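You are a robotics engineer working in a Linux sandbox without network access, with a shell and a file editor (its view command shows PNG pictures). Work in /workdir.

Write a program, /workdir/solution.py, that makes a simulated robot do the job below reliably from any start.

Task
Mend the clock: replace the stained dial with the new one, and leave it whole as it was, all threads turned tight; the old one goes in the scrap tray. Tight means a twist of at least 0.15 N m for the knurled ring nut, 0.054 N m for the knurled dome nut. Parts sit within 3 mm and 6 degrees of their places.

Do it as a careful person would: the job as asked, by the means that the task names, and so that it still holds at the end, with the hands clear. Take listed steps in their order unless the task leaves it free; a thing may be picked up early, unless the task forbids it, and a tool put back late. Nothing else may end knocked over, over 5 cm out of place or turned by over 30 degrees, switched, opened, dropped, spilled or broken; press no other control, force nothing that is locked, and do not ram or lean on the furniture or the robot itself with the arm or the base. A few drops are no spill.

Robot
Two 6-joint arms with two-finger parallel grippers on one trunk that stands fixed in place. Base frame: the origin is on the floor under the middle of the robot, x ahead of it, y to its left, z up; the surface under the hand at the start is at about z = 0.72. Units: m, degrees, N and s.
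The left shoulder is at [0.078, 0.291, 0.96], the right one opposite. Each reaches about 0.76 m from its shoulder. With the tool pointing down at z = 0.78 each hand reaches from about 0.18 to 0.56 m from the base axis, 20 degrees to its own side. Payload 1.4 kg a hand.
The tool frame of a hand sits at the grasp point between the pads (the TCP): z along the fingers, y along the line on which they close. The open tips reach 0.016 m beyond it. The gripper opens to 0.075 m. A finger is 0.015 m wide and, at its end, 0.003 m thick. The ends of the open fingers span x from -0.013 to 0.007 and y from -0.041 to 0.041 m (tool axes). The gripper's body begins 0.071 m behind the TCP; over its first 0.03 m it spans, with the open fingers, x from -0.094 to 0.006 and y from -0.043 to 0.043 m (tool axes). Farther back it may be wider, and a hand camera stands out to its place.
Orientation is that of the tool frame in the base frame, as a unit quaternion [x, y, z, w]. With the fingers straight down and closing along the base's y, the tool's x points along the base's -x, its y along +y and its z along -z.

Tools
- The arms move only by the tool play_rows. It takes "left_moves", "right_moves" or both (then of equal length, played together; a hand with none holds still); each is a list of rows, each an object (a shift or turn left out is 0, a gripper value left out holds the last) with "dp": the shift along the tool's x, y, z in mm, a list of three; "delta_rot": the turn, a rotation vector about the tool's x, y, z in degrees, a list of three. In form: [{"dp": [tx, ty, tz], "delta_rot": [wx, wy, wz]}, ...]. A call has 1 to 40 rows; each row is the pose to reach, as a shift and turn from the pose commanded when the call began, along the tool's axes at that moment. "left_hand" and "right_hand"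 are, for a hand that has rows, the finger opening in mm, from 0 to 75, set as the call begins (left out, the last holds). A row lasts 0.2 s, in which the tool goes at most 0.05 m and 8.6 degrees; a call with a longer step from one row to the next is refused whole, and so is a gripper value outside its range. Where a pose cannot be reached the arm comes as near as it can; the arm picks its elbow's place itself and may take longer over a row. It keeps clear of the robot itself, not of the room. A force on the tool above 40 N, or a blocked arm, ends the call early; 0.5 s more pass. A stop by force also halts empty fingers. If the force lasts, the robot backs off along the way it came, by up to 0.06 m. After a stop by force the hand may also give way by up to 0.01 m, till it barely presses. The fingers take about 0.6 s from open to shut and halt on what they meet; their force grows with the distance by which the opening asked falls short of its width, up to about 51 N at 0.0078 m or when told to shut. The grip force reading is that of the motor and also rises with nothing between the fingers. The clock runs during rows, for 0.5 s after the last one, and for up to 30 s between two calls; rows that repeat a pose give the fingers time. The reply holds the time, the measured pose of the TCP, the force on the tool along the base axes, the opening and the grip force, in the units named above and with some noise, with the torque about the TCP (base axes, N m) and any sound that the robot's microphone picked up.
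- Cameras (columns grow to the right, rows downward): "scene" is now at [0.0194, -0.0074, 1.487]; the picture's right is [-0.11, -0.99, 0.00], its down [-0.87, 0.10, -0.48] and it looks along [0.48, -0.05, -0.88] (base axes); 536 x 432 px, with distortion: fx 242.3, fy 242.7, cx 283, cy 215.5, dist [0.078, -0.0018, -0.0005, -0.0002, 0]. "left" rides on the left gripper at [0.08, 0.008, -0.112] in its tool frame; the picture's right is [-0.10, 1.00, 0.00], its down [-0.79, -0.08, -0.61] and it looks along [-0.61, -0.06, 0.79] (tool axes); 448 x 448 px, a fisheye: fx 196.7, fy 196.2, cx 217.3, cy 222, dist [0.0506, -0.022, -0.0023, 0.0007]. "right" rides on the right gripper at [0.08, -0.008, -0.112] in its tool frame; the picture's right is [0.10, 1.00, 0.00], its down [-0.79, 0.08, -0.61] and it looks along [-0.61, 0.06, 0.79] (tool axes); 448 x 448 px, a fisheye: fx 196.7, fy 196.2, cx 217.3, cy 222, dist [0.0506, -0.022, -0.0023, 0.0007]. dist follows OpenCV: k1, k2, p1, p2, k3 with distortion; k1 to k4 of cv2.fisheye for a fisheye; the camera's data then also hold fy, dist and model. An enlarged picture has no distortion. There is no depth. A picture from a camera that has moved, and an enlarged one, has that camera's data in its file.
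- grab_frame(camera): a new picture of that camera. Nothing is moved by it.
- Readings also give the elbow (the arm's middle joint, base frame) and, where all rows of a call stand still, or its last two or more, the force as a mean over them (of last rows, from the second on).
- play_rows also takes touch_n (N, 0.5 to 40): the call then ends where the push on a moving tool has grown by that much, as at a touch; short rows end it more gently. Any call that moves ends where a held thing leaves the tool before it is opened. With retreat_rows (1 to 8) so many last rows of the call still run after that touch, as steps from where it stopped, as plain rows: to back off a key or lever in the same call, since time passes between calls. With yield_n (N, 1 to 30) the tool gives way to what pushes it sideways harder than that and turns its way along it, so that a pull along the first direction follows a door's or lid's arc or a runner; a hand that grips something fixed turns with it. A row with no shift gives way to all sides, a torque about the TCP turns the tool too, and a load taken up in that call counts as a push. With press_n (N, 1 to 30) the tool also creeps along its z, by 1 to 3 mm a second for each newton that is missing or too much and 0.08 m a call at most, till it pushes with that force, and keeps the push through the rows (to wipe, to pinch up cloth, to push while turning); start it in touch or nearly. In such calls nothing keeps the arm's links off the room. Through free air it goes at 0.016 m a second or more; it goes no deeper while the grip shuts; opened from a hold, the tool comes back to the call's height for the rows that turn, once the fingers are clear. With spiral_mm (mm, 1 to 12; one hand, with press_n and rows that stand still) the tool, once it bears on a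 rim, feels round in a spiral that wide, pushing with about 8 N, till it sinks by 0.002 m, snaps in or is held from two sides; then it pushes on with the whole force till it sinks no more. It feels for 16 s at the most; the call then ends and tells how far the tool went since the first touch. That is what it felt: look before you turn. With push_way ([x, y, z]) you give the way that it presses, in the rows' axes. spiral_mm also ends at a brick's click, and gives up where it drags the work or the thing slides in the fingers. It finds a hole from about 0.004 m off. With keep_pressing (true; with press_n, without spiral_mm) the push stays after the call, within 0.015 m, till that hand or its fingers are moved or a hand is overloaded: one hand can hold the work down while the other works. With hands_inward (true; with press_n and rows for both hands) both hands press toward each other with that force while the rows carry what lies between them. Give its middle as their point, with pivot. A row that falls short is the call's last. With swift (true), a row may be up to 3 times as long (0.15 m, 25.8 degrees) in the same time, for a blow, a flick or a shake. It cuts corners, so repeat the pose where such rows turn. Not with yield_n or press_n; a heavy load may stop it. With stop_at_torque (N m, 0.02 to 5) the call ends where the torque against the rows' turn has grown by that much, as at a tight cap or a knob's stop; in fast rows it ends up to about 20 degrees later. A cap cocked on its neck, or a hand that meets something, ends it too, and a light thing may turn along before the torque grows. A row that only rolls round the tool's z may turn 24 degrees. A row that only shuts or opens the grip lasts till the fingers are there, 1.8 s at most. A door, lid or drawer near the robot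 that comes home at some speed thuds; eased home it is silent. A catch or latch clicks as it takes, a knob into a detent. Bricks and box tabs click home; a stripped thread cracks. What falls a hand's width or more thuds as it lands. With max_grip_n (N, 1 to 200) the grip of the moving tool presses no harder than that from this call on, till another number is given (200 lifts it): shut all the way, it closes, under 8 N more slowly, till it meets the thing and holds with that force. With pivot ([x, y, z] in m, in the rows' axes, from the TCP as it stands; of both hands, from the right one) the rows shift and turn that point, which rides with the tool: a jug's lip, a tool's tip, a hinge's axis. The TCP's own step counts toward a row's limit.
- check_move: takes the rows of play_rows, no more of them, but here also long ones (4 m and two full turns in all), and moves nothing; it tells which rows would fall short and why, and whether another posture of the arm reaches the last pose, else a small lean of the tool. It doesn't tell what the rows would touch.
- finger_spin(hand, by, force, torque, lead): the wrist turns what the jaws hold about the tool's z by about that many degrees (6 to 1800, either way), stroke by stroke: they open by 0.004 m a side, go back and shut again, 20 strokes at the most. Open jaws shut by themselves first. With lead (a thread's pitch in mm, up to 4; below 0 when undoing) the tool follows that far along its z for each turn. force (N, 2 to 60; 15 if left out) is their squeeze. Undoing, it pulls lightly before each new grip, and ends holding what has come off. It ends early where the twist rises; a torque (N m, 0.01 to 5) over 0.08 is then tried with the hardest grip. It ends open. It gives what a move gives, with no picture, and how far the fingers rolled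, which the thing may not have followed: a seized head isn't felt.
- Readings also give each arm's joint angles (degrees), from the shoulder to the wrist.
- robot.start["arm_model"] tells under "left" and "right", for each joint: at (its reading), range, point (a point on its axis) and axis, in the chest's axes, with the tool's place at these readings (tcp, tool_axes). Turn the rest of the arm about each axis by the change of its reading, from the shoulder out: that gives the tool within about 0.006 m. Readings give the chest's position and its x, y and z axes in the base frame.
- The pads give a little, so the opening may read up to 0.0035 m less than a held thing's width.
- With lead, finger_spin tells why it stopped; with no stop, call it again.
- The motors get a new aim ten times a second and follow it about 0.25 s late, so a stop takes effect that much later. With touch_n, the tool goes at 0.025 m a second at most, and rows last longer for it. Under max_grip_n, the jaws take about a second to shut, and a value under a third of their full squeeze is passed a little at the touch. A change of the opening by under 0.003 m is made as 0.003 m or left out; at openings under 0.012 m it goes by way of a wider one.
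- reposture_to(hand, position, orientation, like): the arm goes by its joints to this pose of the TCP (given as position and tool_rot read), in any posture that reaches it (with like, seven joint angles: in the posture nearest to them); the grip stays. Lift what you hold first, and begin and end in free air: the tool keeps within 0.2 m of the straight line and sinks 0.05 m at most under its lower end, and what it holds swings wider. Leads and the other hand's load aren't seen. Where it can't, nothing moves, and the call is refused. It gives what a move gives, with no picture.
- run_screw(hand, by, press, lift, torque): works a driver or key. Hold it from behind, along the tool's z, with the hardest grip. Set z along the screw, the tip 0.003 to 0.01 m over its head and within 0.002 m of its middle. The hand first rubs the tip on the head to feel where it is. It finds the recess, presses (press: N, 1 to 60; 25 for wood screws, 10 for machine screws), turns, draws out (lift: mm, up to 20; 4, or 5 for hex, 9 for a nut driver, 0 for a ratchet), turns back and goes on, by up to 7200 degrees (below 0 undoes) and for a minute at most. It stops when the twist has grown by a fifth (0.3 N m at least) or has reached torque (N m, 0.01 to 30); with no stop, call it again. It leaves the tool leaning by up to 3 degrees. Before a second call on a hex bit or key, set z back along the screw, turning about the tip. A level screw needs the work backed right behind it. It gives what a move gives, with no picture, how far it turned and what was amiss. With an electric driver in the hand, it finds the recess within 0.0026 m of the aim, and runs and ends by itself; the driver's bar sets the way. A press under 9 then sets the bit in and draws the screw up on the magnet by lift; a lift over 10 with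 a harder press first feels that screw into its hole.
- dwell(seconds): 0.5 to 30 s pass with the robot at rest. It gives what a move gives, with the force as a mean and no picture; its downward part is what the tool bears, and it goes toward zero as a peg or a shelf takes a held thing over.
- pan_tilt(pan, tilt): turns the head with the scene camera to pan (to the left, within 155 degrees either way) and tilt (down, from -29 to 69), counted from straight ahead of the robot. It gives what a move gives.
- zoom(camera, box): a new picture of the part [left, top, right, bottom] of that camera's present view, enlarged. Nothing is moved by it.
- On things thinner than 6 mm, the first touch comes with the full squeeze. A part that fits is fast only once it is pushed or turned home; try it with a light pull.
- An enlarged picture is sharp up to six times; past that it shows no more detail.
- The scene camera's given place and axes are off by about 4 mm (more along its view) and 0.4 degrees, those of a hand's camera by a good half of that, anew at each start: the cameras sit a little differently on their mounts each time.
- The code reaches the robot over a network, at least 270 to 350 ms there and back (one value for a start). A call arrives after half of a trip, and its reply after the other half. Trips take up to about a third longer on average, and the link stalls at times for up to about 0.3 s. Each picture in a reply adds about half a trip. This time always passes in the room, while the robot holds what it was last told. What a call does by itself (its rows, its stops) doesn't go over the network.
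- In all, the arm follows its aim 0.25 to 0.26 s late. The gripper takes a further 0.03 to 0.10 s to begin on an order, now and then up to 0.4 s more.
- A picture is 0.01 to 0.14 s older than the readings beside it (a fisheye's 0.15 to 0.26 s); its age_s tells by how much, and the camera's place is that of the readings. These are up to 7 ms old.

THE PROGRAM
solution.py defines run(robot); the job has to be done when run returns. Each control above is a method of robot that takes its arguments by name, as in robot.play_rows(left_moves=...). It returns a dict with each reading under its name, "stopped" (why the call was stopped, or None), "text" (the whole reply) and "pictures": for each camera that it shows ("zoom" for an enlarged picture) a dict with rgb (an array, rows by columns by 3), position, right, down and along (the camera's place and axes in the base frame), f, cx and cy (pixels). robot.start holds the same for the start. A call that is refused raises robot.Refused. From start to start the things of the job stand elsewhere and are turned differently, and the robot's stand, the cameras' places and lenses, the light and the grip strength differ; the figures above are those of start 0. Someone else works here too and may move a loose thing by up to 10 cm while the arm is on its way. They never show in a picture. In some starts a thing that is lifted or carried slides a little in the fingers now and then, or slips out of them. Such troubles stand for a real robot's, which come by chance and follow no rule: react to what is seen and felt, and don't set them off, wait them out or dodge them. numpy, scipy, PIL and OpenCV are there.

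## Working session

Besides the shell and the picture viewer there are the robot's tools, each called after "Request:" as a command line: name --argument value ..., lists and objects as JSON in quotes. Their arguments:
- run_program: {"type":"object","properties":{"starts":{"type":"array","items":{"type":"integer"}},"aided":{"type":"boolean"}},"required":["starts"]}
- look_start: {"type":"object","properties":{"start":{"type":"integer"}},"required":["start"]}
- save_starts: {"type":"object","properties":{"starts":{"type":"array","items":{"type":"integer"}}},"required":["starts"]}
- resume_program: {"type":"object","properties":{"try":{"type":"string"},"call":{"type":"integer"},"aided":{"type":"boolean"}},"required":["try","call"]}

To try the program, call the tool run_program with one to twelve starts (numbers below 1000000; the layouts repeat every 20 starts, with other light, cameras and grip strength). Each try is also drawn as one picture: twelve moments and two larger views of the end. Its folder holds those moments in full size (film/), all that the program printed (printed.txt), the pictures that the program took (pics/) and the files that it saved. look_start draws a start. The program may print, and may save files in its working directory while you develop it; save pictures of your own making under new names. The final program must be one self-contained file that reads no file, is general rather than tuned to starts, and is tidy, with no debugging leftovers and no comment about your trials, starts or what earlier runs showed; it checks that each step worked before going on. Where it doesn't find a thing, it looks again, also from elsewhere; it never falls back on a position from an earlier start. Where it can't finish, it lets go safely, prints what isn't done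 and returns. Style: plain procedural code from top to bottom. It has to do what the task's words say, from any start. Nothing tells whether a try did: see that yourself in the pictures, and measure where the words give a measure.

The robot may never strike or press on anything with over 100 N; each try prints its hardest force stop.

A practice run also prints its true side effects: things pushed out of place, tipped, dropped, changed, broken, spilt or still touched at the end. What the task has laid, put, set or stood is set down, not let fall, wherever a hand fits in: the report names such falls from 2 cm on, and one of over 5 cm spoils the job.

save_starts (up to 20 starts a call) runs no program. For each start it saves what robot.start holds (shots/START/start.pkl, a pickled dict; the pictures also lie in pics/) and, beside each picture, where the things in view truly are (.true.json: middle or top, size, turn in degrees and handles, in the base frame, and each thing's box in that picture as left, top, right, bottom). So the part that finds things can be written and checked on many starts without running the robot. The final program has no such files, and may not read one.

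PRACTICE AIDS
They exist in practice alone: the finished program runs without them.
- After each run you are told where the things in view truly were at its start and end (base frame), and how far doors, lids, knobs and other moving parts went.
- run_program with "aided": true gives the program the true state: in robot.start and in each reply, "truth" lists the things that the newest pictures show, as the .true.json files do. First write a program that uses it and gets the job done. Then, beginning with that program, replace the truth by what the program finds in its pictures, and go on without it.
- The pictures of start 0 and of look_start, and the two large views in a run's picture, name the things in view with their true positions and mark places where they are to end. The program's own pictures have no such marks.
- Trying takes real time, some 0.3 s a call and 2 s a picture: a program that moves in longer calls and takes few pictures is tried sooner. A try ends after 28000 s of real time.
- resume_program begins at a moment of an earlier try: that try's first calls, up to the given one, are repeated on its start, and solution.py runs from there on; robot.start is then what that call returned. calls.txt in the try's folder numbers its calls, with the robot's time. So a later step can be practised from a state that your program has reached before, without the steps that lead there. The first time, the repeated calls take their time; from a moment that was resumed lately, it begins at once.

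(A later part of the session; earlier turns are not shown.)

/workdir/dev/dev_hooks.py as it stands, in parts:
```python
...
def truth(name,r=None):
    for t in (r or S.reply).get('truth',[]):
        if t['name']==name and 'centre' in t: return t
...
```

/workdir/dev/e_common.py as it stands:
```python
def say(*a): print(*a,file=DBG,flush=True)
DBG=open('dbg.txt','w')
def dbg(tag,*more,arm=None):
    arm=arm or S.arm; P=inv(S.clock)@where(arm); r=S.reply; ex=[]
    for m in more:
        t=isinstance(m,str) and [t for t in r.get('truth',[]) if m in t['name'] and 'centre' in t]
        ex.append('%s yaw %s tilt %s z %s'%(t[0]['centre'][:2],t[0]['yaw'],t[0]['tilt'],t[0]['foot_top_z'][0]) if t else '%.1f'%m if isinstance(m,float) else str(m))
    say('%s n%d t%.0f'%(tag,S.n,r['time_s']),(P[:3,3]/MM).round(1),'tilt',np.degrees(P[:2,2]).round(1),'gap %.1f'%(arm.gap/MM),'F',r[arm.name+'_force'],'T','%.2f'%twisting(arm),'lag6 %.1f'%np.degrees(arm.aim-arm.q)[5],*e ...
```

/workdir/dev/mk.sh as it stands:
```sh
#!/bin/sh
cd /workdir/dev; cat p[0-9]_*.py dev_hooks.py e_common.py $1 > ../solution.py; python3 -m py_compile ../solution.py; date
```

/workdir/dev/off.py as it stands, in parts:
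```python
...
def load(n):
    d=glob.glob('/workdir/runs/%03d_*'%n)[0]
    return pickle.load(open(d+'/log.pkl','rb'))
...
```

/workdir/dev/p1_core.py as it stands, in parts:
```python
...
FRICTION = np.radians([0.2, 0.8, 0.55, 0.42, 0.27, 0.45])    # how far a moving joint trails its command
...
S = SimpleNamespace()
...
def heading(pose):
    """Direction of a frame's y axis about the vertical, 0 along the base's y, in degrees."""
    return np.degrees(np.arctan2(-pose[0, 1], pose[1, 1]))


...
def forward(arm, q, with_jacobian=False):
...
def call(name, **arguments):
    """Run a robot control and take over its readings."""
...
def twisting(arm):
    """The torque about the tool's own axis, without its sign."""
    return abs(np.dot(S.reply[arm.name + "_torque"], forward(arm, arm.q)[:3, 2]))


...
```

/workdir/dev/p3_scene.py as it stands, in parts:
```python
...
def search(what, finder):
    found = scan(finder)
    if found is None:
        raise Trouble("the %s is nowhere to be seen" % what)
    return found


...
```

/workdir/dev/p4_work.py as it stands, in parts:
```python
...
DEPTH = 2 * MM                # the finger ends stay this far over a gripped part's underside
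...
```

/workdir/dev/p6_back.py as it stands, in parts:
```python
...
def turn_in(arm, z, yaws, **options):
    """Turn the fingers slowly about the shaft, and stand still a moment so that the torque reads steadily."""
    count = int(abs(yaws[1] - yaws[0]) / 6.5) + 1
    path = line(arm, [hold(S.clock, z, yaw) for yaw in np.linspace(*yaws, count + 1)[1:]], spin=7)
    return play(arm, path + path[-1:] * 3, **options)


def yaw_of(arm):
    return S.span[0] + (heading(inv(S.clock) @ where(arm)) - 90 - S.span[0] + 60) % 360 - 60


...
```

```bash
cd /workdir; cat > dev/f.sh <<'E'
#!/bin/sh
# f.sh run_dir lo hi [cols]
awk -v a=$2 -v b=$3 '{if(match($0,/ n[0-9]+ /)){n=substr($0,RSTART+2,RLENGTH-3)+0}; if(n>=a&&n<=b)print}' /workdir/runs/$1/dbg.txt | sed -e 's/lag6 [-0-9.]* //' -e 's/tilt \[[^]]*\] //' -e 's/  */ /g' | cut -c1-${4:-150}
E
chmod +x dev/f.sh; for s in 0 2 3 5 10 14 16 19; do echo "== $s"; awk '/put the dome/{p=1} p' runs/026_start$s/dbg.txt | grep -E "^(lower|started|tug)" | sed -e 's/lag6 [-0-9.]* //' -e 's/tilt \[[^]]*\] gap [0-9.]* //' -e 's/  */ /g' | cut -c1-150 | head -6; done; for s in 0 2 3 5 10 ; do echo "== ring $s"; awk '/put the ring/{p=1} /put the hour/{p=0} p' runs/026_start$s/dbg.txt | grep -E "^(started|tug)" | sed -e 's/lag6 [-0-9.]* //' -e 's/tilt \[[^]]*\] gap [0-9.]* //' -e 's/  */ /g' | cut -c1-150 | head -6; done
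```

```text
== 0
lower n557 t1192 [ 0.6 0.4 30.6] F [1.7, -1.4, 0.9] T 0.05 0 [0.3 0.1 0.5] [0.482, 0.028] yaw 58.0 tilt 0 z 0.782
started n558 t1200 [-2.7 -0.1 30.4] F [2.0, 0.3, -0.3] T 0.03 [0.482, 0.028] yaw -152.0 tilt 0 z 0.782
tug n559 t1202 [-2.6 -0.6 31.1] F [0.1, 1.2, -4.6] T 0.00 30.4 [0.482, 0.028] yaw -152.0 tilt 0 z 0.782
== 2
lower n542 t1137 [ 0. 0.1 29.1] F [-2.2, -0.4, 4.1] T 0.06 0 [ 0. -0.2 -0.1] [0.42, -0.09] yaw -54.0 tilt 0 z 0.782
started n543 t1146 [ 0.2 -0.4 29.3] F [2.7, 2.0, 0.2] T 0.00 [0.42, -0.09] yaw 88.0 tilt 0 z 0.782
tug n544 t1147 [ 1.4 -1.3 30.3] F [-1.9, 0.1, -7.2] T 0.06 29.3 [0.42, -0.09] yaw 88.0 tilt 0 z 0.782
== 3
lower n738 t1488 [ 1.5 1.2 30.4] F [-1.0, 0.5, 1.6] T 0.03 0 [ 1.5 -0.5 1.2] [0.472, 0.058] yaw -51.0 tilt 1 z 0.784
lower n739 t1489 [ 1.4 1.4 30.1] F [-0.9, 0.8, 3.4] T 0.03 0 [ 1.7 -0.4 0.9] [0.472, 0.058] yaw -51.0 tilt 1 z 0.784
started n740 t1497 [-0.7 0.4 32.1] F [1.9, -1.3, 2.4] T 0.04 [0.467, 0.059] yaw 93.0 tilt 1 z 0.784
tug n741 t1499 [-1.5 -0.3 36.9] F [0.4, -1.5, -2.1] T 0.03 32.1 [0.466, 0.059] yaw 93.0 tilt 1 z 0.787
== 5
lower n572 t1219 [ 1.8 -1.5 30.7] F [-1.3, 0.1, 4.7] T 0.03 0 [-2.4 0.3 1.5] [0.318, -0.094] yaw 11.0 tilt 1 z 0.784
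lower n573 t1220 [ 1.7 -1.4 30.5] F [-1.8, -0.4, 6.7] T 0.03 0 [-2.3 0.2 1.3] [0.318, -0.094] yaw 11.0 tilt 1 z 0.784
lower n575 t1224 [ 0. -0. 29.] F [-0.7, 0.1, 7.1] T 0.04 1 [-0.2 -0.1 -0.2] [0.319, -0.092] yaw 11.0 tilt 0 z 0.782
started n576 t1232 [-3.1 -1.6 28.4] F [2.1, 1.3, 0.3] T 0.05 [0.319, -0.092] yaw 150.0 tilt 0 z 0.782
tug n577 t1234 [-0.7 -2.6 29. ] F [0.4, 0.3, -9.3] T 0.02 28.4 [0.318, -0.093] yaw 150.0 tilt 0 z 0.782
== 10
lower n670 t1419 [ 0.4 0.9 30.8] F [3.3, -2.4, 4.2] T 0.02 0 [ 0.7 -0.5 0.7] [0.48, 0.03] yaw -91.0 tilt 0 z 0.782
started n671 t1428 [-1.8 1.2 31.3] F [3.4, -1.8, 0.3] T 0.07 [0.48, 0.03] yaw 53.0 tilt 0 z 0.782
tug n672 t1430 [-2. 0.1 31.9] F [-2.0, 1.4, -6.0] T 0.01 31.3 [0.48, 0.03] yaw 53.0 tilt 0 z 0.782
== 14
lower n542 t1158 [ 1.9 -1.1 31.3] F [0.0, 0.5, 2.5] T 0.01 0 [-2.2 -0.5 2.1] [0.468, -0.142] yaw 8.0 tilt 0 z 0.784
lower n543 t1159 [ 1.9 -1. 31. ] F [-0.8, -0.6, 4.9] T 0.05 0 [-2.2 -0.5 1.8] [0.468, -0.142] yaw 8.0 tilt 0 z 0.784
lower n545 t1163 [ 0.2 0.5 29.4] F [-0.3, -0.4, 3.7] T 0.05 1 [ 0. -0.3 0.2] [0.469, -0.14] yaw -5.0 tilt 0 z 0.782
started n546 t1171 [-3. -0.3 29.5] F [0.7, 1.9, 0.9] T 0.00 [0.469, -0.14] yaw 134.0 tilt 0 z 0.782
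tug n547 t1173 [-2.3 -1.3 30.2] F [-0.6, 1.1, -4.7] T 0.01 29.5 [0.469, -0.14] yaw 133.0 tilt 0 z 0.782
== 16
lower n550 t1209 [ 0.7 0.9 29.3] F [-0.4, 0.5, 2.6] T 0.02 0 [-0.4 0.1 0.1] [0.369, -0.091] yaw 9.0 tilt 0 z 0.782
started n551 t1217 [-3.8 -1.6 28.3] F [2.1, 1.4, 0.5] T 0.07 [0.369, -0.091] yaw 147.0 tilt 0 z 0.782
tug n552 t1219 [-1.9 -2.9 29. ] F [-2.2, 1.2, -8.5] T 0.03 28.3 [0.369, -0.092] yaw 146.0 tilt 0 z 0.782
== 19
lower n645 t1346 [ 0.1 0.6 29.9] F [-0.9, 0.4, 5.1] T 0.05 0 [-0.1 -0.1 0.7] [0.318, -0.143] yaw 8.0 tilt 0 z 0.782
started n646 t1354 [-2.6 -0.1 28.6] F [1.7, 1.7, 0.6] T 0.04 [0.318, -0.143] yaw 147.0 tilt 0 z 0.782
tug n647 t1356 [-1.3 -1.2 29.1] F [1.7, 2.3, -10.3] T 0.02 28.6 [0.318, -0.144] yaw 146.0 tilt 0 z 0.782
== ring 0
started n332 t670 [1. 0.4 6.4] F [3.5, -1.9, -0.5] T 0.06 [0.482, 0.028] yaw -147.0 tilt 0 z 0.758
tug n333 t671 [0.8 0.4 7.4] F [2.3, -1.3, -5.1] T 0.05 6.4 [0.482, 0.028] yaw -147.0 tilt 0 z 0.758
== ring 2
started n371 t736 [-0. -0.4 4.5] F [1.6, 0.3, 1.9] T 0.08 [0.42, -0.09] yaw 118.0 tilt 0 z 0.758
tug n372 t737 [ 0.4 -1.1 5.6] F [1.7, 0.2, -3.6] T 0.08 4.5 [0.42, -0.09] yaw 117.0 tilt 0 z 0.758
== ring 3
started n386 t754 [-0.1 2. 6.7] F [2.6, -1.7, 0.1] T 0.05 [0.47, 0.059] yaw -57.0 tilt 0 z 0.758
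tug n387 t755 [-0.9 0.6 7.3] F [-2.3, 1.9, -6.0] T 0.03 6.7 [0.47, 0.059] yaw -57.0 tilt 0 z 0.758
== ring 5
started n310 t642 [-3.1 -1.3 4.9] F [1.1, 1.3, -0.7] T 0.02 [0.319, -0.09] yaw 150.0 tilt 0 z 0.758
tug n311 t644 [-1.9 -2.2 5.4] F [0.0, 2.5, -8.0] T 0.05 4.9 [0.319, -0.091] yaw 150.0 tilt 0 z 0.758
== ring 10
started n393 t787 [-2.5 1.2 7. ] F [2.2, -0.6, -0.9] T 0.02 [0.481, 0.029] yaw 53.0 tilt 0 z 0.758
tug n394 t789 [-1.9 0.8 7.7] F [-0.7, 0.7, -5.5] T 0.04 7.0 [0.481, 0.029] yaw 53.0 tilt 0 z 0.758
```

```bash
cd /workdir; cat > dev/sees.py <<'E'
import sys,glob,re,pickle,collections,numpy as np
R=collections.defaultdict(list)
for d in sorted(glob.glob('/workdir/runs/%s_*'%sys.argv[1])):
    L=pickle.load(open(d+'/log.pkl','rb')); ctx={e[3].get('n'):e[4] for e in L}
    for l in open(d+'/dbg.txt'):
        m=re.match(r'\s+see (\w+) \w+ n(\d+) (\S+) \[(.*)\] (\S+) like (\S+)',l)
        if m:
            c=[f for f in ctx[int(m[2])] if f in('park','fetch','check_part','points_at_twelve')][-1]
            R[m[1],c].append((float(m[3]),float(m[6]),np.hypot(*map(float,m[4].split())),abs(float(m[5])),d.split('start')[1]+':'+m[2]))
for k,v in sorted(R.items()):
    v.sort(); a=np.array([x[:4] for x in v])
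    print(k,len(v),'median',np.median(a,0).round(2),'max off %.0f %.0f'%(a[:,2].max(),a[:,3].max()),'low',[(x[0],x[1],x[4]) for x in v[:3]])
E
python3 dev/sees.py 026 | cut -c1-220; for s in 0 2 3 5 10 14 16 19; do grep -E "^landed" runs/026_start$s/dbg.txt | awk '{printf "%s:%s,%s ", substr($0,index($0," n")+2,3), $(NF-1), $NF} END{print ""}' | cut -c1-330; done
```

```text
('dome', 'check_part') 9 median [0.39 0.7  0.63 0.  ] max off 3 0 low [(0.0, 0.55, '19:610'), (0.35, 0.66, '19:640'), (0.37, 0.7, '16:545')]
('dome', 'fetch') 31 median [0.64 0.96 0.79 0.  ] max off 8 0 low [(0.61, 0.94, '2:533'), (0.62, 0.96, '16:539'), (0.62, 0.96, '16:537')]
('dome', 'park') 8 median [0.65 0.97 2.34 0.  ] max off 5 0 low [(0.59, 0.96, '2:95'), (0.62, 0.97, '14:94'), (0.64, 0.96, '3:98')]
('hour', 'check_part') 9 median [0.68 0.74 0.92 1.5 ] max off 4 3 low [(0.65, 0.73, '19:544'), (0.65, 0.75, '2:440'), (0.66, 0.75, '5:493')]
('hour', 'fetch') 35 median [0.58 0.83 1.21 0.  ] max off 34 12 low [(0.16, 0.44, '5:384'), (0.19, 0.48, '5:362'), (0.2, 0.55, '5:373')]
('hour', 'park') 7 median [0.6  0.9  1.99 0.5 ] max off 5 2 low [(0.5, 0.93, '19:161'), (0.53, 0.81, '3:174'), (0.55, 0.85, '0:154')]
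('hour', 'points_at_twelve') 8 median [0.57 0.76 0.57 1.  ] max off 1 2 low [(0.56, 0.72, '0:509'), (0.56, 0.72, '3:518'), (0.57, 0.71, '10:505')]
('minute', 'check_part') 10 median [0.68 0.73 1.6  2.  ] max off 3 6 low [(0.62, 0.7, '3:633'), (0.64, 0.72, '5:535'), (0.65, 0.73, '16:519')]
('minute', 'fetch') 47 median [0.59 0.86 0.74 0.  ] max off 27 18 low [(0.22, 0.63, '10:604'), (0.32, 0.59, '10:617'), (0.37, 0.67, '10:601')]
('minute', 'park') 8 median [0.64 0.91 2.64 0.5 ] max off 5 1 low [(0.59, 0.87, '0:131'), (0.64, 0.9, '16:106'), (0.64, 0.91, '5:99')]
('minute', 'points_at_twelve') 8 median [0.48 0.68 1.93 1.  ] max off 4 2 low [(0.42, 0.63, '14:523'), (0.42, 0.65, '19:596'), (0.47, 0.69, '3:711')]
('ring', 'check_part') 9 median [0.56 0.78 0.84 0.  ] max off 1 0 low [(0.49, 0.77, '19:467'), (0.51, 0.72, '16:415'), (0.52, 0.76, '5:301')]
('ring', 'fetch') 26 median [0.69 0.96 0.87 0.  ] max off 3 0 low [(0.62, 0.93, '0:301'), (0.64, 0.92, '2:347'), (0.65, 0.93, '3:354')]
('ring', 'park') 8 median [0.68 0.96 2.36 0.  ] max off 5 0 low [(0.6, 0.92, '0:220'), (0.66, 0.94, '19:205'), (0.68, 0.95, '3:251')]
304:-0.7,-2.1 463:5.5,-0.6 465:1.0,1.7 515:6.1,-3.5 517:-0.8,1.2 544:4.5,-1.4 546:0.9,-0.7 
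350:2.2,-0.9 352:1.3,-0.9 426:4.4,-1.1 428:5.3,-1.2 430:-2.1,-0.3 432:5.0,-0.6 434:-1.9,0.4 498:-1.5,-4.8 500:-0.1,-3.1 502:-0.2,0.9 533:1.0,0.8 
358:-2.3,0.3 360:-0.9,-2.5 458:0.0,-1.6 524:-1.5,3.3 526:-4.0,0.5 528:1.3,1.3 617:-3.2,0.5 619:-5.0,-0.0 621:3.1,1.6 623:-4.0,-1.5 625:5.3,2.0 627:-4.0,-1.5 717:2.1,-2.3 719:1.2,-2.9 721:-1.7,-0.9 723:6.8,4.3 725:-3.2,-1.5 727:0.6,0.8 
291:2.3,2.5 293:3.0,0.3 295:1.0,0.1 399:0.4,-0.0 487:0.8,-0.5 519:1.5,-2.3 521:-2.8,-1.5 523:2.8,-1.4 525:-2.9,1.1 527:3.5,-0.4 529:-2.5,1.8 557:3.8,1.9 559:3.4,0.5 561:-0.0,-1.6 
371:1.2,1.2 469:1.2,-1.0 511:-4.1,1.2 513:-0.8,-2.7 515:-2.1,3.4 517:2.1,-1.4 519:-2.0,2.3 620:-2.2,2.7 622:2.1,-2.2 624:-1.4,2.3 655:-3.4,2.9 657:-2.0,2.2 659:0.6,0.8 
349:4.1,-1.9 351:-0.2,-1.2 444:0.6,-3.7 446:-1.5,-3.1 448:1.5,-1.2 489:1.6,0.7 491:-1.3,3.5 493:1.6,-1.3 529:2.5,-3.8 531:0.2,-2.3 
409:0.8,1.0 479:5.4,1.3 481:3.6,-0.2 483:0.3,-1.1 511:1.9,-2.9 513:-1.4,0.5 537:2.1,1.5 539:1.4,0.7 
368:0.2,4.0 370:-1.6,2.7 372:0.0,0.5 459:-2.3,2.1 461:-0.9,1.3 528:2.2,1.5 530:4.5,3.2 532:-3.9,-1.9 534:3.2,1.6 536:-2.9,-2.7 538:4.8,2.0 567:3.6,-2.4 569:-0.3,0.2 602:3.3,2.8 604:0.9,-0.9 634:0.8,2.2 
```

```bash
cd /workdir; for s in 0 2 5 10 14 16 19; do echo "== $s"; grep -E "^(stroke|tighten|tight )|^## put the (ring|dome)" runs/026_start$s/dbg.txt | python3 -c "
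import sys,re
out=[]
for l in sys.stdin:
    if l.startswith('##'): out.append('\n '+l.split()[3]); continue
    T=re.search(r' T (\S+) lag6 (\S+)',l); y=re.search(r'yaw (\S+) tilt',l)
    out.append('%s%s/%s/%s'%({'stroke':'s','tighten':'t','tight':'='}[l.split()[0]],T[1][1:],T[2],y[1][:-2] if y else ''))
print(' '.join(out).strip())"; done | cut -c1-420
```

```text
== 0
ring s.06/-0.3/2 s.01/-0.3/152 s.05/-0.2/-59 s.04/-0.3/91 s.06/-0.2/-119 s.04/-0.2/31 s.03/-0.2/-179 s.07/0.0/60 t.08/-1.2/58 t.06/-1.4/56 t.06/-1.3/52 t.07/-1.4/50 t.03/-1.2/46 t.06/-1.3/43 t.03/-1.1/40 t.04/-1.3/37 t.05/-1.2/34 t.05/-1.1/31 t.05/-1.2/28 t.10/-1.1/25 t.06/-1.5/23 t.06/-1.2/19 t.04/-1.4/17 t.04/-1.0/13 t.05/-1.1/10 t.14/-0.9/7 t.03/-1.5/5 t.05/-1.1/1 s.04/0.0/-80 t.03/-1.1/-82 t.03/-1.3/-85 t.06/-1.2
 dome s.05/-0.1/0 s.08/-0.1/150 s.04/-0.4/-59 s.05/-0.3/91 s.02/-0.7/-118 s.02/-0.3/31 s.06/-0.2/-180 s.04/-0.3/-30 s.04/-0.2/121 s.09/0.0/71 t.04/-1.2/69 t.08/-1.4/66 t.06/-1.6/64 t.14/-1.7/62 t.08/-1.5/58 t.14/-2.0/57 t.23/-2.5/56 =.23/-2.5/56
== 2
ring s.05/0.7/-94 s.01/0.6/55 s.02/0.2/-156 s.04/0.3/-6 s.03/0.0/144 s.00/0.4/-66 s.03/0.5/85 s.04/0.5/-124 s.02/0.6/26 s.10/0.0/-57 t.12/2.2/-58 t.24/3.1/-60 t.26/3.4/-62 t.31/3.7/-64 =.31/3.7/-64 
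 dome s.00/0.5/-125 s.04/0.2/23 s.02/0.6/172 s.01/0.1/-40 s.02/-0.2/108 s.02/0.3/-107 s.05/0.3/33 s.01/0.5/178 s.04/0.6/-34 s.13/0.0/-44 t.05/1.7/-45 t.08/1.7/-47 t.03/1.9/-49 t.15/2.2/-51 t.13/1.9/-54 =.13/1.9/-54
== 5
ring s.06/0.6/-70 s.02/0.8/65 s.02/0.6/-151 s.01/0.3/-13 s.06/0.4/124 s.01/0.4/-93 s.02/0.1/44 s.03/0.4/-177 s.10/0.0/20 t.09/2.1/20 t.17/2.5/18 t.24/2.9/16 t.30/3.2/14 =.30/3.2/14 
 dome s.07/0.6/-66 s.02/0.6/67 s.05/0.5/-150 s.00/0.4/-9 s.06/0.3/127 s.04/0.6/-91 s.03/0.2/53 s.04/0.2/-174 s.10/0.0/22 t.07/1.2/20 t.08/1.6/18 t.15/1.4/15 t.14/1.6/12 t.15/1.7/10 =.15/1.7/10
== 10
ring s.03/-0.3/-159 s.05/-0.3/-12 s.05/-0.2/133 s.06/-0.1/-83 s.07/0.1/59 s.04/-0.0/-156 s.04/-0.6/-7 s.01/0.1/141 s.03/-0.3/-72 s.06/0.0/-80 t.11/-1.9/-81 t.18/-2.5/-84 t.22/-2.3/-86 t.26/-2.5/-88 t.18/-2.2/-88 t.21/-2.4/-88 t.28/-2.7/-89 t.32/-2.9/-91 =.32/-2.9/-91 
 dome s.06/0.1/-158 s.00/-0.2/-10 s.02/-0.3/139 s.01/-0.2/-71 s.02/0.3/78 s.02/-0.1/-135 s.05/0.1/11 s.08/-0.1/151 s.04/-0.5/-65 s.10/0.0/-80 t.04/-1.1/-82 t.05/-1.2/-85 t.09/-1.3/-87 t.11/-0.9/-90 t.12/-1.3/-92 t.20/-1.8/-93 =.20/-1.8/-93
== 14
ring s.04/0.8/-86 s.05/0.2/50 s.02/0.5/-167 s.04/0.7/-28 s.05/0.5/107 s.00/0.4/-108 s.04/0.3/32 s.06/0.3/167 s.12/0.0/7 t.14/2.4/6 t.21/2.8/4 t.20/3.1/1 t.28/3.4/-1 t.29/3.6/-3 t.40/3.9/-5 =.40/3.9/-5 
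 dome s.06/0.4/-84 s.07/0.2/50 s.05/0.7/-167 s.03/0.1/-27 s.06/0.4/108 s.01/0.3/-110 s.06/0.3/30 s.06/0.5/167 s.05/0.0/7 t.06/1.2/5 t.09/1.8/3 t.12/1.7/0 t.10/1.6/-2 t.13/1.5/-5 t.20/2.1/-7 t.26/2.4/-7 =.26/2.4/-7
== 16
ring s.02/0.7/-73 s.05/0.6/64 s.01/0.7/-154 s.02/0.7/-15 s.04/0.6/121 s.04/0.8/-97 s.06/0.9/42 s.03/0.5/179 s.01/0.5/-40 s.06/0.0/-57 t.23/2.3/-58 t.18/2.6/-61 t.26/2.8/-64 t.35/3.3/-66 =.35/3.3/-66 
 dome s.02/0.6/-74 s.05/0.4/62 s.05/0.7/-156 s.05/0.6/-15 s.07/0.5/120 s.04/0.5/-97 s.05/0.8/43 s.03/0.8/179 s.09/0.0/19 t.06/1.5/18 t.10/1.4/15 t.03/1.6/13 t.07/1.5/11 t.06/1.3/8 t.15/2.2/7 t.22/2.3/7 =.22/2.3/7
== 19
ring s.06/0.5/-74 s.04/0.6/61 s.04/0.3/-157 s.06/0.8/-17 s.07/0.6/119 s.04/0.5/-97 s.06/0.5/42 s.07/0.9/179 s.11/0.0/19 t.12/1.7/18 t.23/2.3/16 t.21/2.6/14 t.29/3.2/12 t.32/3.6/10 =.32/3.6/10 
 dome s.02/0.8/-71 s.03/0.5/63 s.04/0.4/-155 s.06/0.6/-13 s.09/0.7/122 s.06/0.4/-95 s.02/0.6/47 s.03/0.7/-179 s.10/0.0/18 t.04/1.3/17 t.08/1.6/15 t.06/1.6/12 t.07/1.5/10 t.05/1.5/7 t.20/2.3/6 t.26/2.8/6 =.26/2.8/6
```

```bash
cd /workdir/dev; cat > e_strip.py <<'E'
def main(robot):
    L=pickle.load(open('/workdir/runs/026_start16/log.pkl','rb'))
    e=[e for e in L if e[3].get('n')==592][0]
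    vars(S).update(e[3]); S.robot=robot; S.lenses=L[0][2]['pictures']; S.reply=robot.start; S.overview=None
    arm=S.arm; arm.aim=arm.want+arm.lean*FRICTION
    z=S.parts[0].seat+DEPTH; yaw=heading(inv(S.clock)@forward(arm,arm.want+arm.error))-90
    for k in range(16):
        turn_in(arm,z,(yaw,yaw-3)); yaw-=3
        T=[twisting(arm)]
        for i in range(3):
            call('dwell',seconds=0.5); T.append(twisting(arm))
        print(k,np.array(T),'lag %.1f'%np.degrees(arm.aim-arm.q)[5],'yaw %.1f'%yaw_of(arm),truth('dome nut')['yaw'],[t['yaw'] for t in S.reply['truth'] if 'case' in t['name'] and 'yaw' in t],S.heard[-60:]); S.heard=''
E
./mk.sh e_strip.py
```

```text
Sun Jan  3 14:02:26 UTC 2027
```

Request:
resume_program --try "026_start16" --call 592 --aided true

```text
start 16: the program ran to its end; ended at 1406 s after 4 calls; force stops 0; side effects: clock nut is still touched; picture: runs/027_start16/film.png
truly, at the start (base frame, m): new dial middle [0.425, 0.152, 0.727], turned 112.0 degrees; knurled ring nut middle [0.37, -0.09, 0.757], turned -90.0 degrees; hour hand middle [0.382, -0.09, 0.765], turned -90.0 degrees; minute hand middle [0.389, -0.09, 0.774], turned -90.0 degrees; knurled dome nut middle [0.37, -0.09, 0.784], turned -90.0 degrees; stained dial middle [0.37, -0.09, 0.757], turned -90.0 degrees; scrap tray top [0.44, -0.35, 0.724], turned -90.0 degrees; onyx clock case middle [0.364, -0.09, 0.752], turned -90.0 degrees; scrap tray middle [0.44, -0.35, 0.734], turned -90.0 degrees; leaflet middle [0.65, 0.008, 0.853], turned -98.0 degrees; rose attar vial middle [0.36, 0.395, 0.75], turned -78.0 degrees; round gem middle [0.37, -0.56, 0.726], turned -90.0 degrees
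truly, at the end (base frame, m): new dial middle [0.369, -0.092, 0.757], turned -91.0 degrees; knurled ring nut middle [0.369, -0.093, 0.757], turned -66.0 degrees; hour hand middle [0.38, -0.092, 0.765], turned -90.0 degrees; minute hand middle [0.388, -0.093, 0.774], turned -90.0 degrees; knurled dome nut middle [0.369, -0.093, 0.784], turned 7.0 degrees; stained dial middle [0.451, -0.349, 0.731], turned 90.0 degrees; scrap tray top [0.44, -0.35, 0.724], turned -90.0 degrees; onyx clock case middle [0.363, -0.093, 0.752], turned -91.0 degrees; khus attar vial middle [0.31, 0.475, 0.75], turned -55.0 degrees; rose attar vial middle [0.36, 0.395, 0.75], turned -78.0 degrees; jasmine attar vial middle [0.44, 0.475, 0.75], turned -110.0 degrees; scrap tray middle [0.44, -0.35, 0.734], turned -90.0 degrees; leaflet middle [0.65, 0.008, 0.853], turned -98.0 degrees; attar gift stand middle [0.39, 0.655, 0.732], turned -90.0 degrees
EXC TypeError("'NoneType' object is not subscriptable")
```

```bash
cd /workdir/dev; python3 - <<'E'
s=open('e_strip.py').read()
s=s.replace("        T=[twisting(arm)]\n","        T=[twisting(arm)]; tr=[t['yaw'] for t in S.reply.get('truth',[]) if ('case' in t['name'] or 'dome' in t['name']) and 'centre' in t]\n")
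s=s[:s.index("truth('dome nut')")]+"tr,S.heard[-60:]); S.heard=''\n"
open('e_strip.py','w').write(s)
E
./mk.sh e_strip.py
```

```text
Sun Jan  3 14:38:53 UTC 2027
```

Request:
resume_program --try "026_start16" --call 592 --aided true

```text
start 16: the program ran to its end; ended at 1493 s after 64 calls; force stops 0; side effects: clock nut is still touched; picture: runs/028_start16/film.png
truly, at the start (base frame, m): new dial middle [0.425, 0.152, 0.727], turned 112.0 degrees; knurled ring nut middle [0.37, -0.09, 0.757], turned -90.0 degrees; hour hand middle [0.382, -0.09, 0.765], turned -90.0 degrees; minute hand middle [0.389, -0.09, 0.774], turned -90.0 degrees; knurled dome nut middle [0.37, -0.09, 0.784], turned -90.0 degrees; stained dial middle [0.37, -0.09, 0.757], turned -90.0 degrees; scrap tray top [0.44, -0.35, 0.724], turned -90.0 degrees; onyx clock case middle [0.364, -0.09, 0.752], turned -90.0 degrees; scrap tray middle [0.44, -0.35, 0.734], turned -90.0 degrees; leaflet middle [0.65, 0.008, 0.853], turned -98.0 degrees; rose attar vial middle [0.36, 0.395, 0.75], turned -78.0 degrees; round gem middle [0.37, -0.56, 0.726], turned -90.0 degrees
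truly, at the end (base frame, m): new dial middle [0.369, -0.092, 0.757], turned -91.0 degrees; knurled ring nut middle [0.369, -0.093, 0.757], turned -66.0 degrees; hour hand middle [0.38, -0.093, 0.765], turned -90.0 degrees; minute hand middle [0.388, -0.093, 0.774], turned -90.0 degrees; knurled dome nut middle [0.369, -0.093, 0.784], turned 7.0 degrees; stained dial middle [0.451, -0.349, 0.731], turned 90.0 degrees; scrap tray top [0.44, -0.35, 0.724], turned -90.0 degrees; onyx clock case middle [0.363, -0.093, 0.752], turned -91.0 degrees; khus attar vial middle [0.31, 0.475, 0.75], turned -55.0 degrees; rose attar vial middle [0.36, 0.395, 0.75], turned -78.0 degrees; jasmine attar vial middle [0.44, 0.475, 0.75], turned -110.0 degrees; scrap tray middle [0.44, -0.35, 0.734], turned -90.0 degrees; leaflet middle [0.65, 0.008, 0.853], turned -98.0 degrees; attar gift stand middle [0.39, 0.655, 0.732], turned -90.0 degrees
0 [0.16 0.17 0.17 0.16] lag 2.0 yaw -38.7 [7.0, -91.0] heard: snap
1 [0.25 0.16 0.17 0.16] lag 2.2 yaw -41.4 [7.0, -91.0] 
2 [0.26 0.2  0.19 0.19] lag 2.4 yaw -44.2 [7.0, -91.0] 
3 [0.28 0.24 0.23 0.21] lag 2.4 yaw -47.2 [7.0, -91.0] 
4 [0.27 0.15 0.14 0.16] lag 2.1 yaw -50.5 [7.0, -91.0] 
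5 [0.2  0.2  0.21 0.19] lag 2.3 yaw -53.2 [7.0, -91.0] 
6 [0.11 0.06 0.   0.01] lag 1.1 yaw -57.5 [7.0, -91.0] 
7 [0.13 0.08 0.   0.04] lag 1.0 yaw -60.6 [7.0, -91.0] 
8 [0.11 0.02 0.01 0.03] lag 1.0 yaw -63.8 [7.0, -91.0] 
9 [0.16 0.1  0.1  0.15] lag 1.9 yaw -65.9 [7.0, -91.0] 
10 [0.16 0.09 0.13 0.13] lag 2.1 yaw -68.8 [7.0, -91.0] 
11 [0.2  0.19 0.19 0.2 ] lag 2.5 yaw -71.3 [7.0, -91.0] 
12 [0.34 0.15 0.15 0.17] lag 2.1 yaw -74.7 [7.0, -91.0] 
13 [0.28 0.24 0.27 0.25] lag 2.5 yaw -77.2 [7.0, -91.0] 
14 [0.26 0.27 0.24 0.23] lag 2.1 yaw -80.6 [7.0, -91.0] 
15 [0.17 0.17 0.15 0.18] lag 2.3 yaw -83.5 [7.0, -91.0]
```

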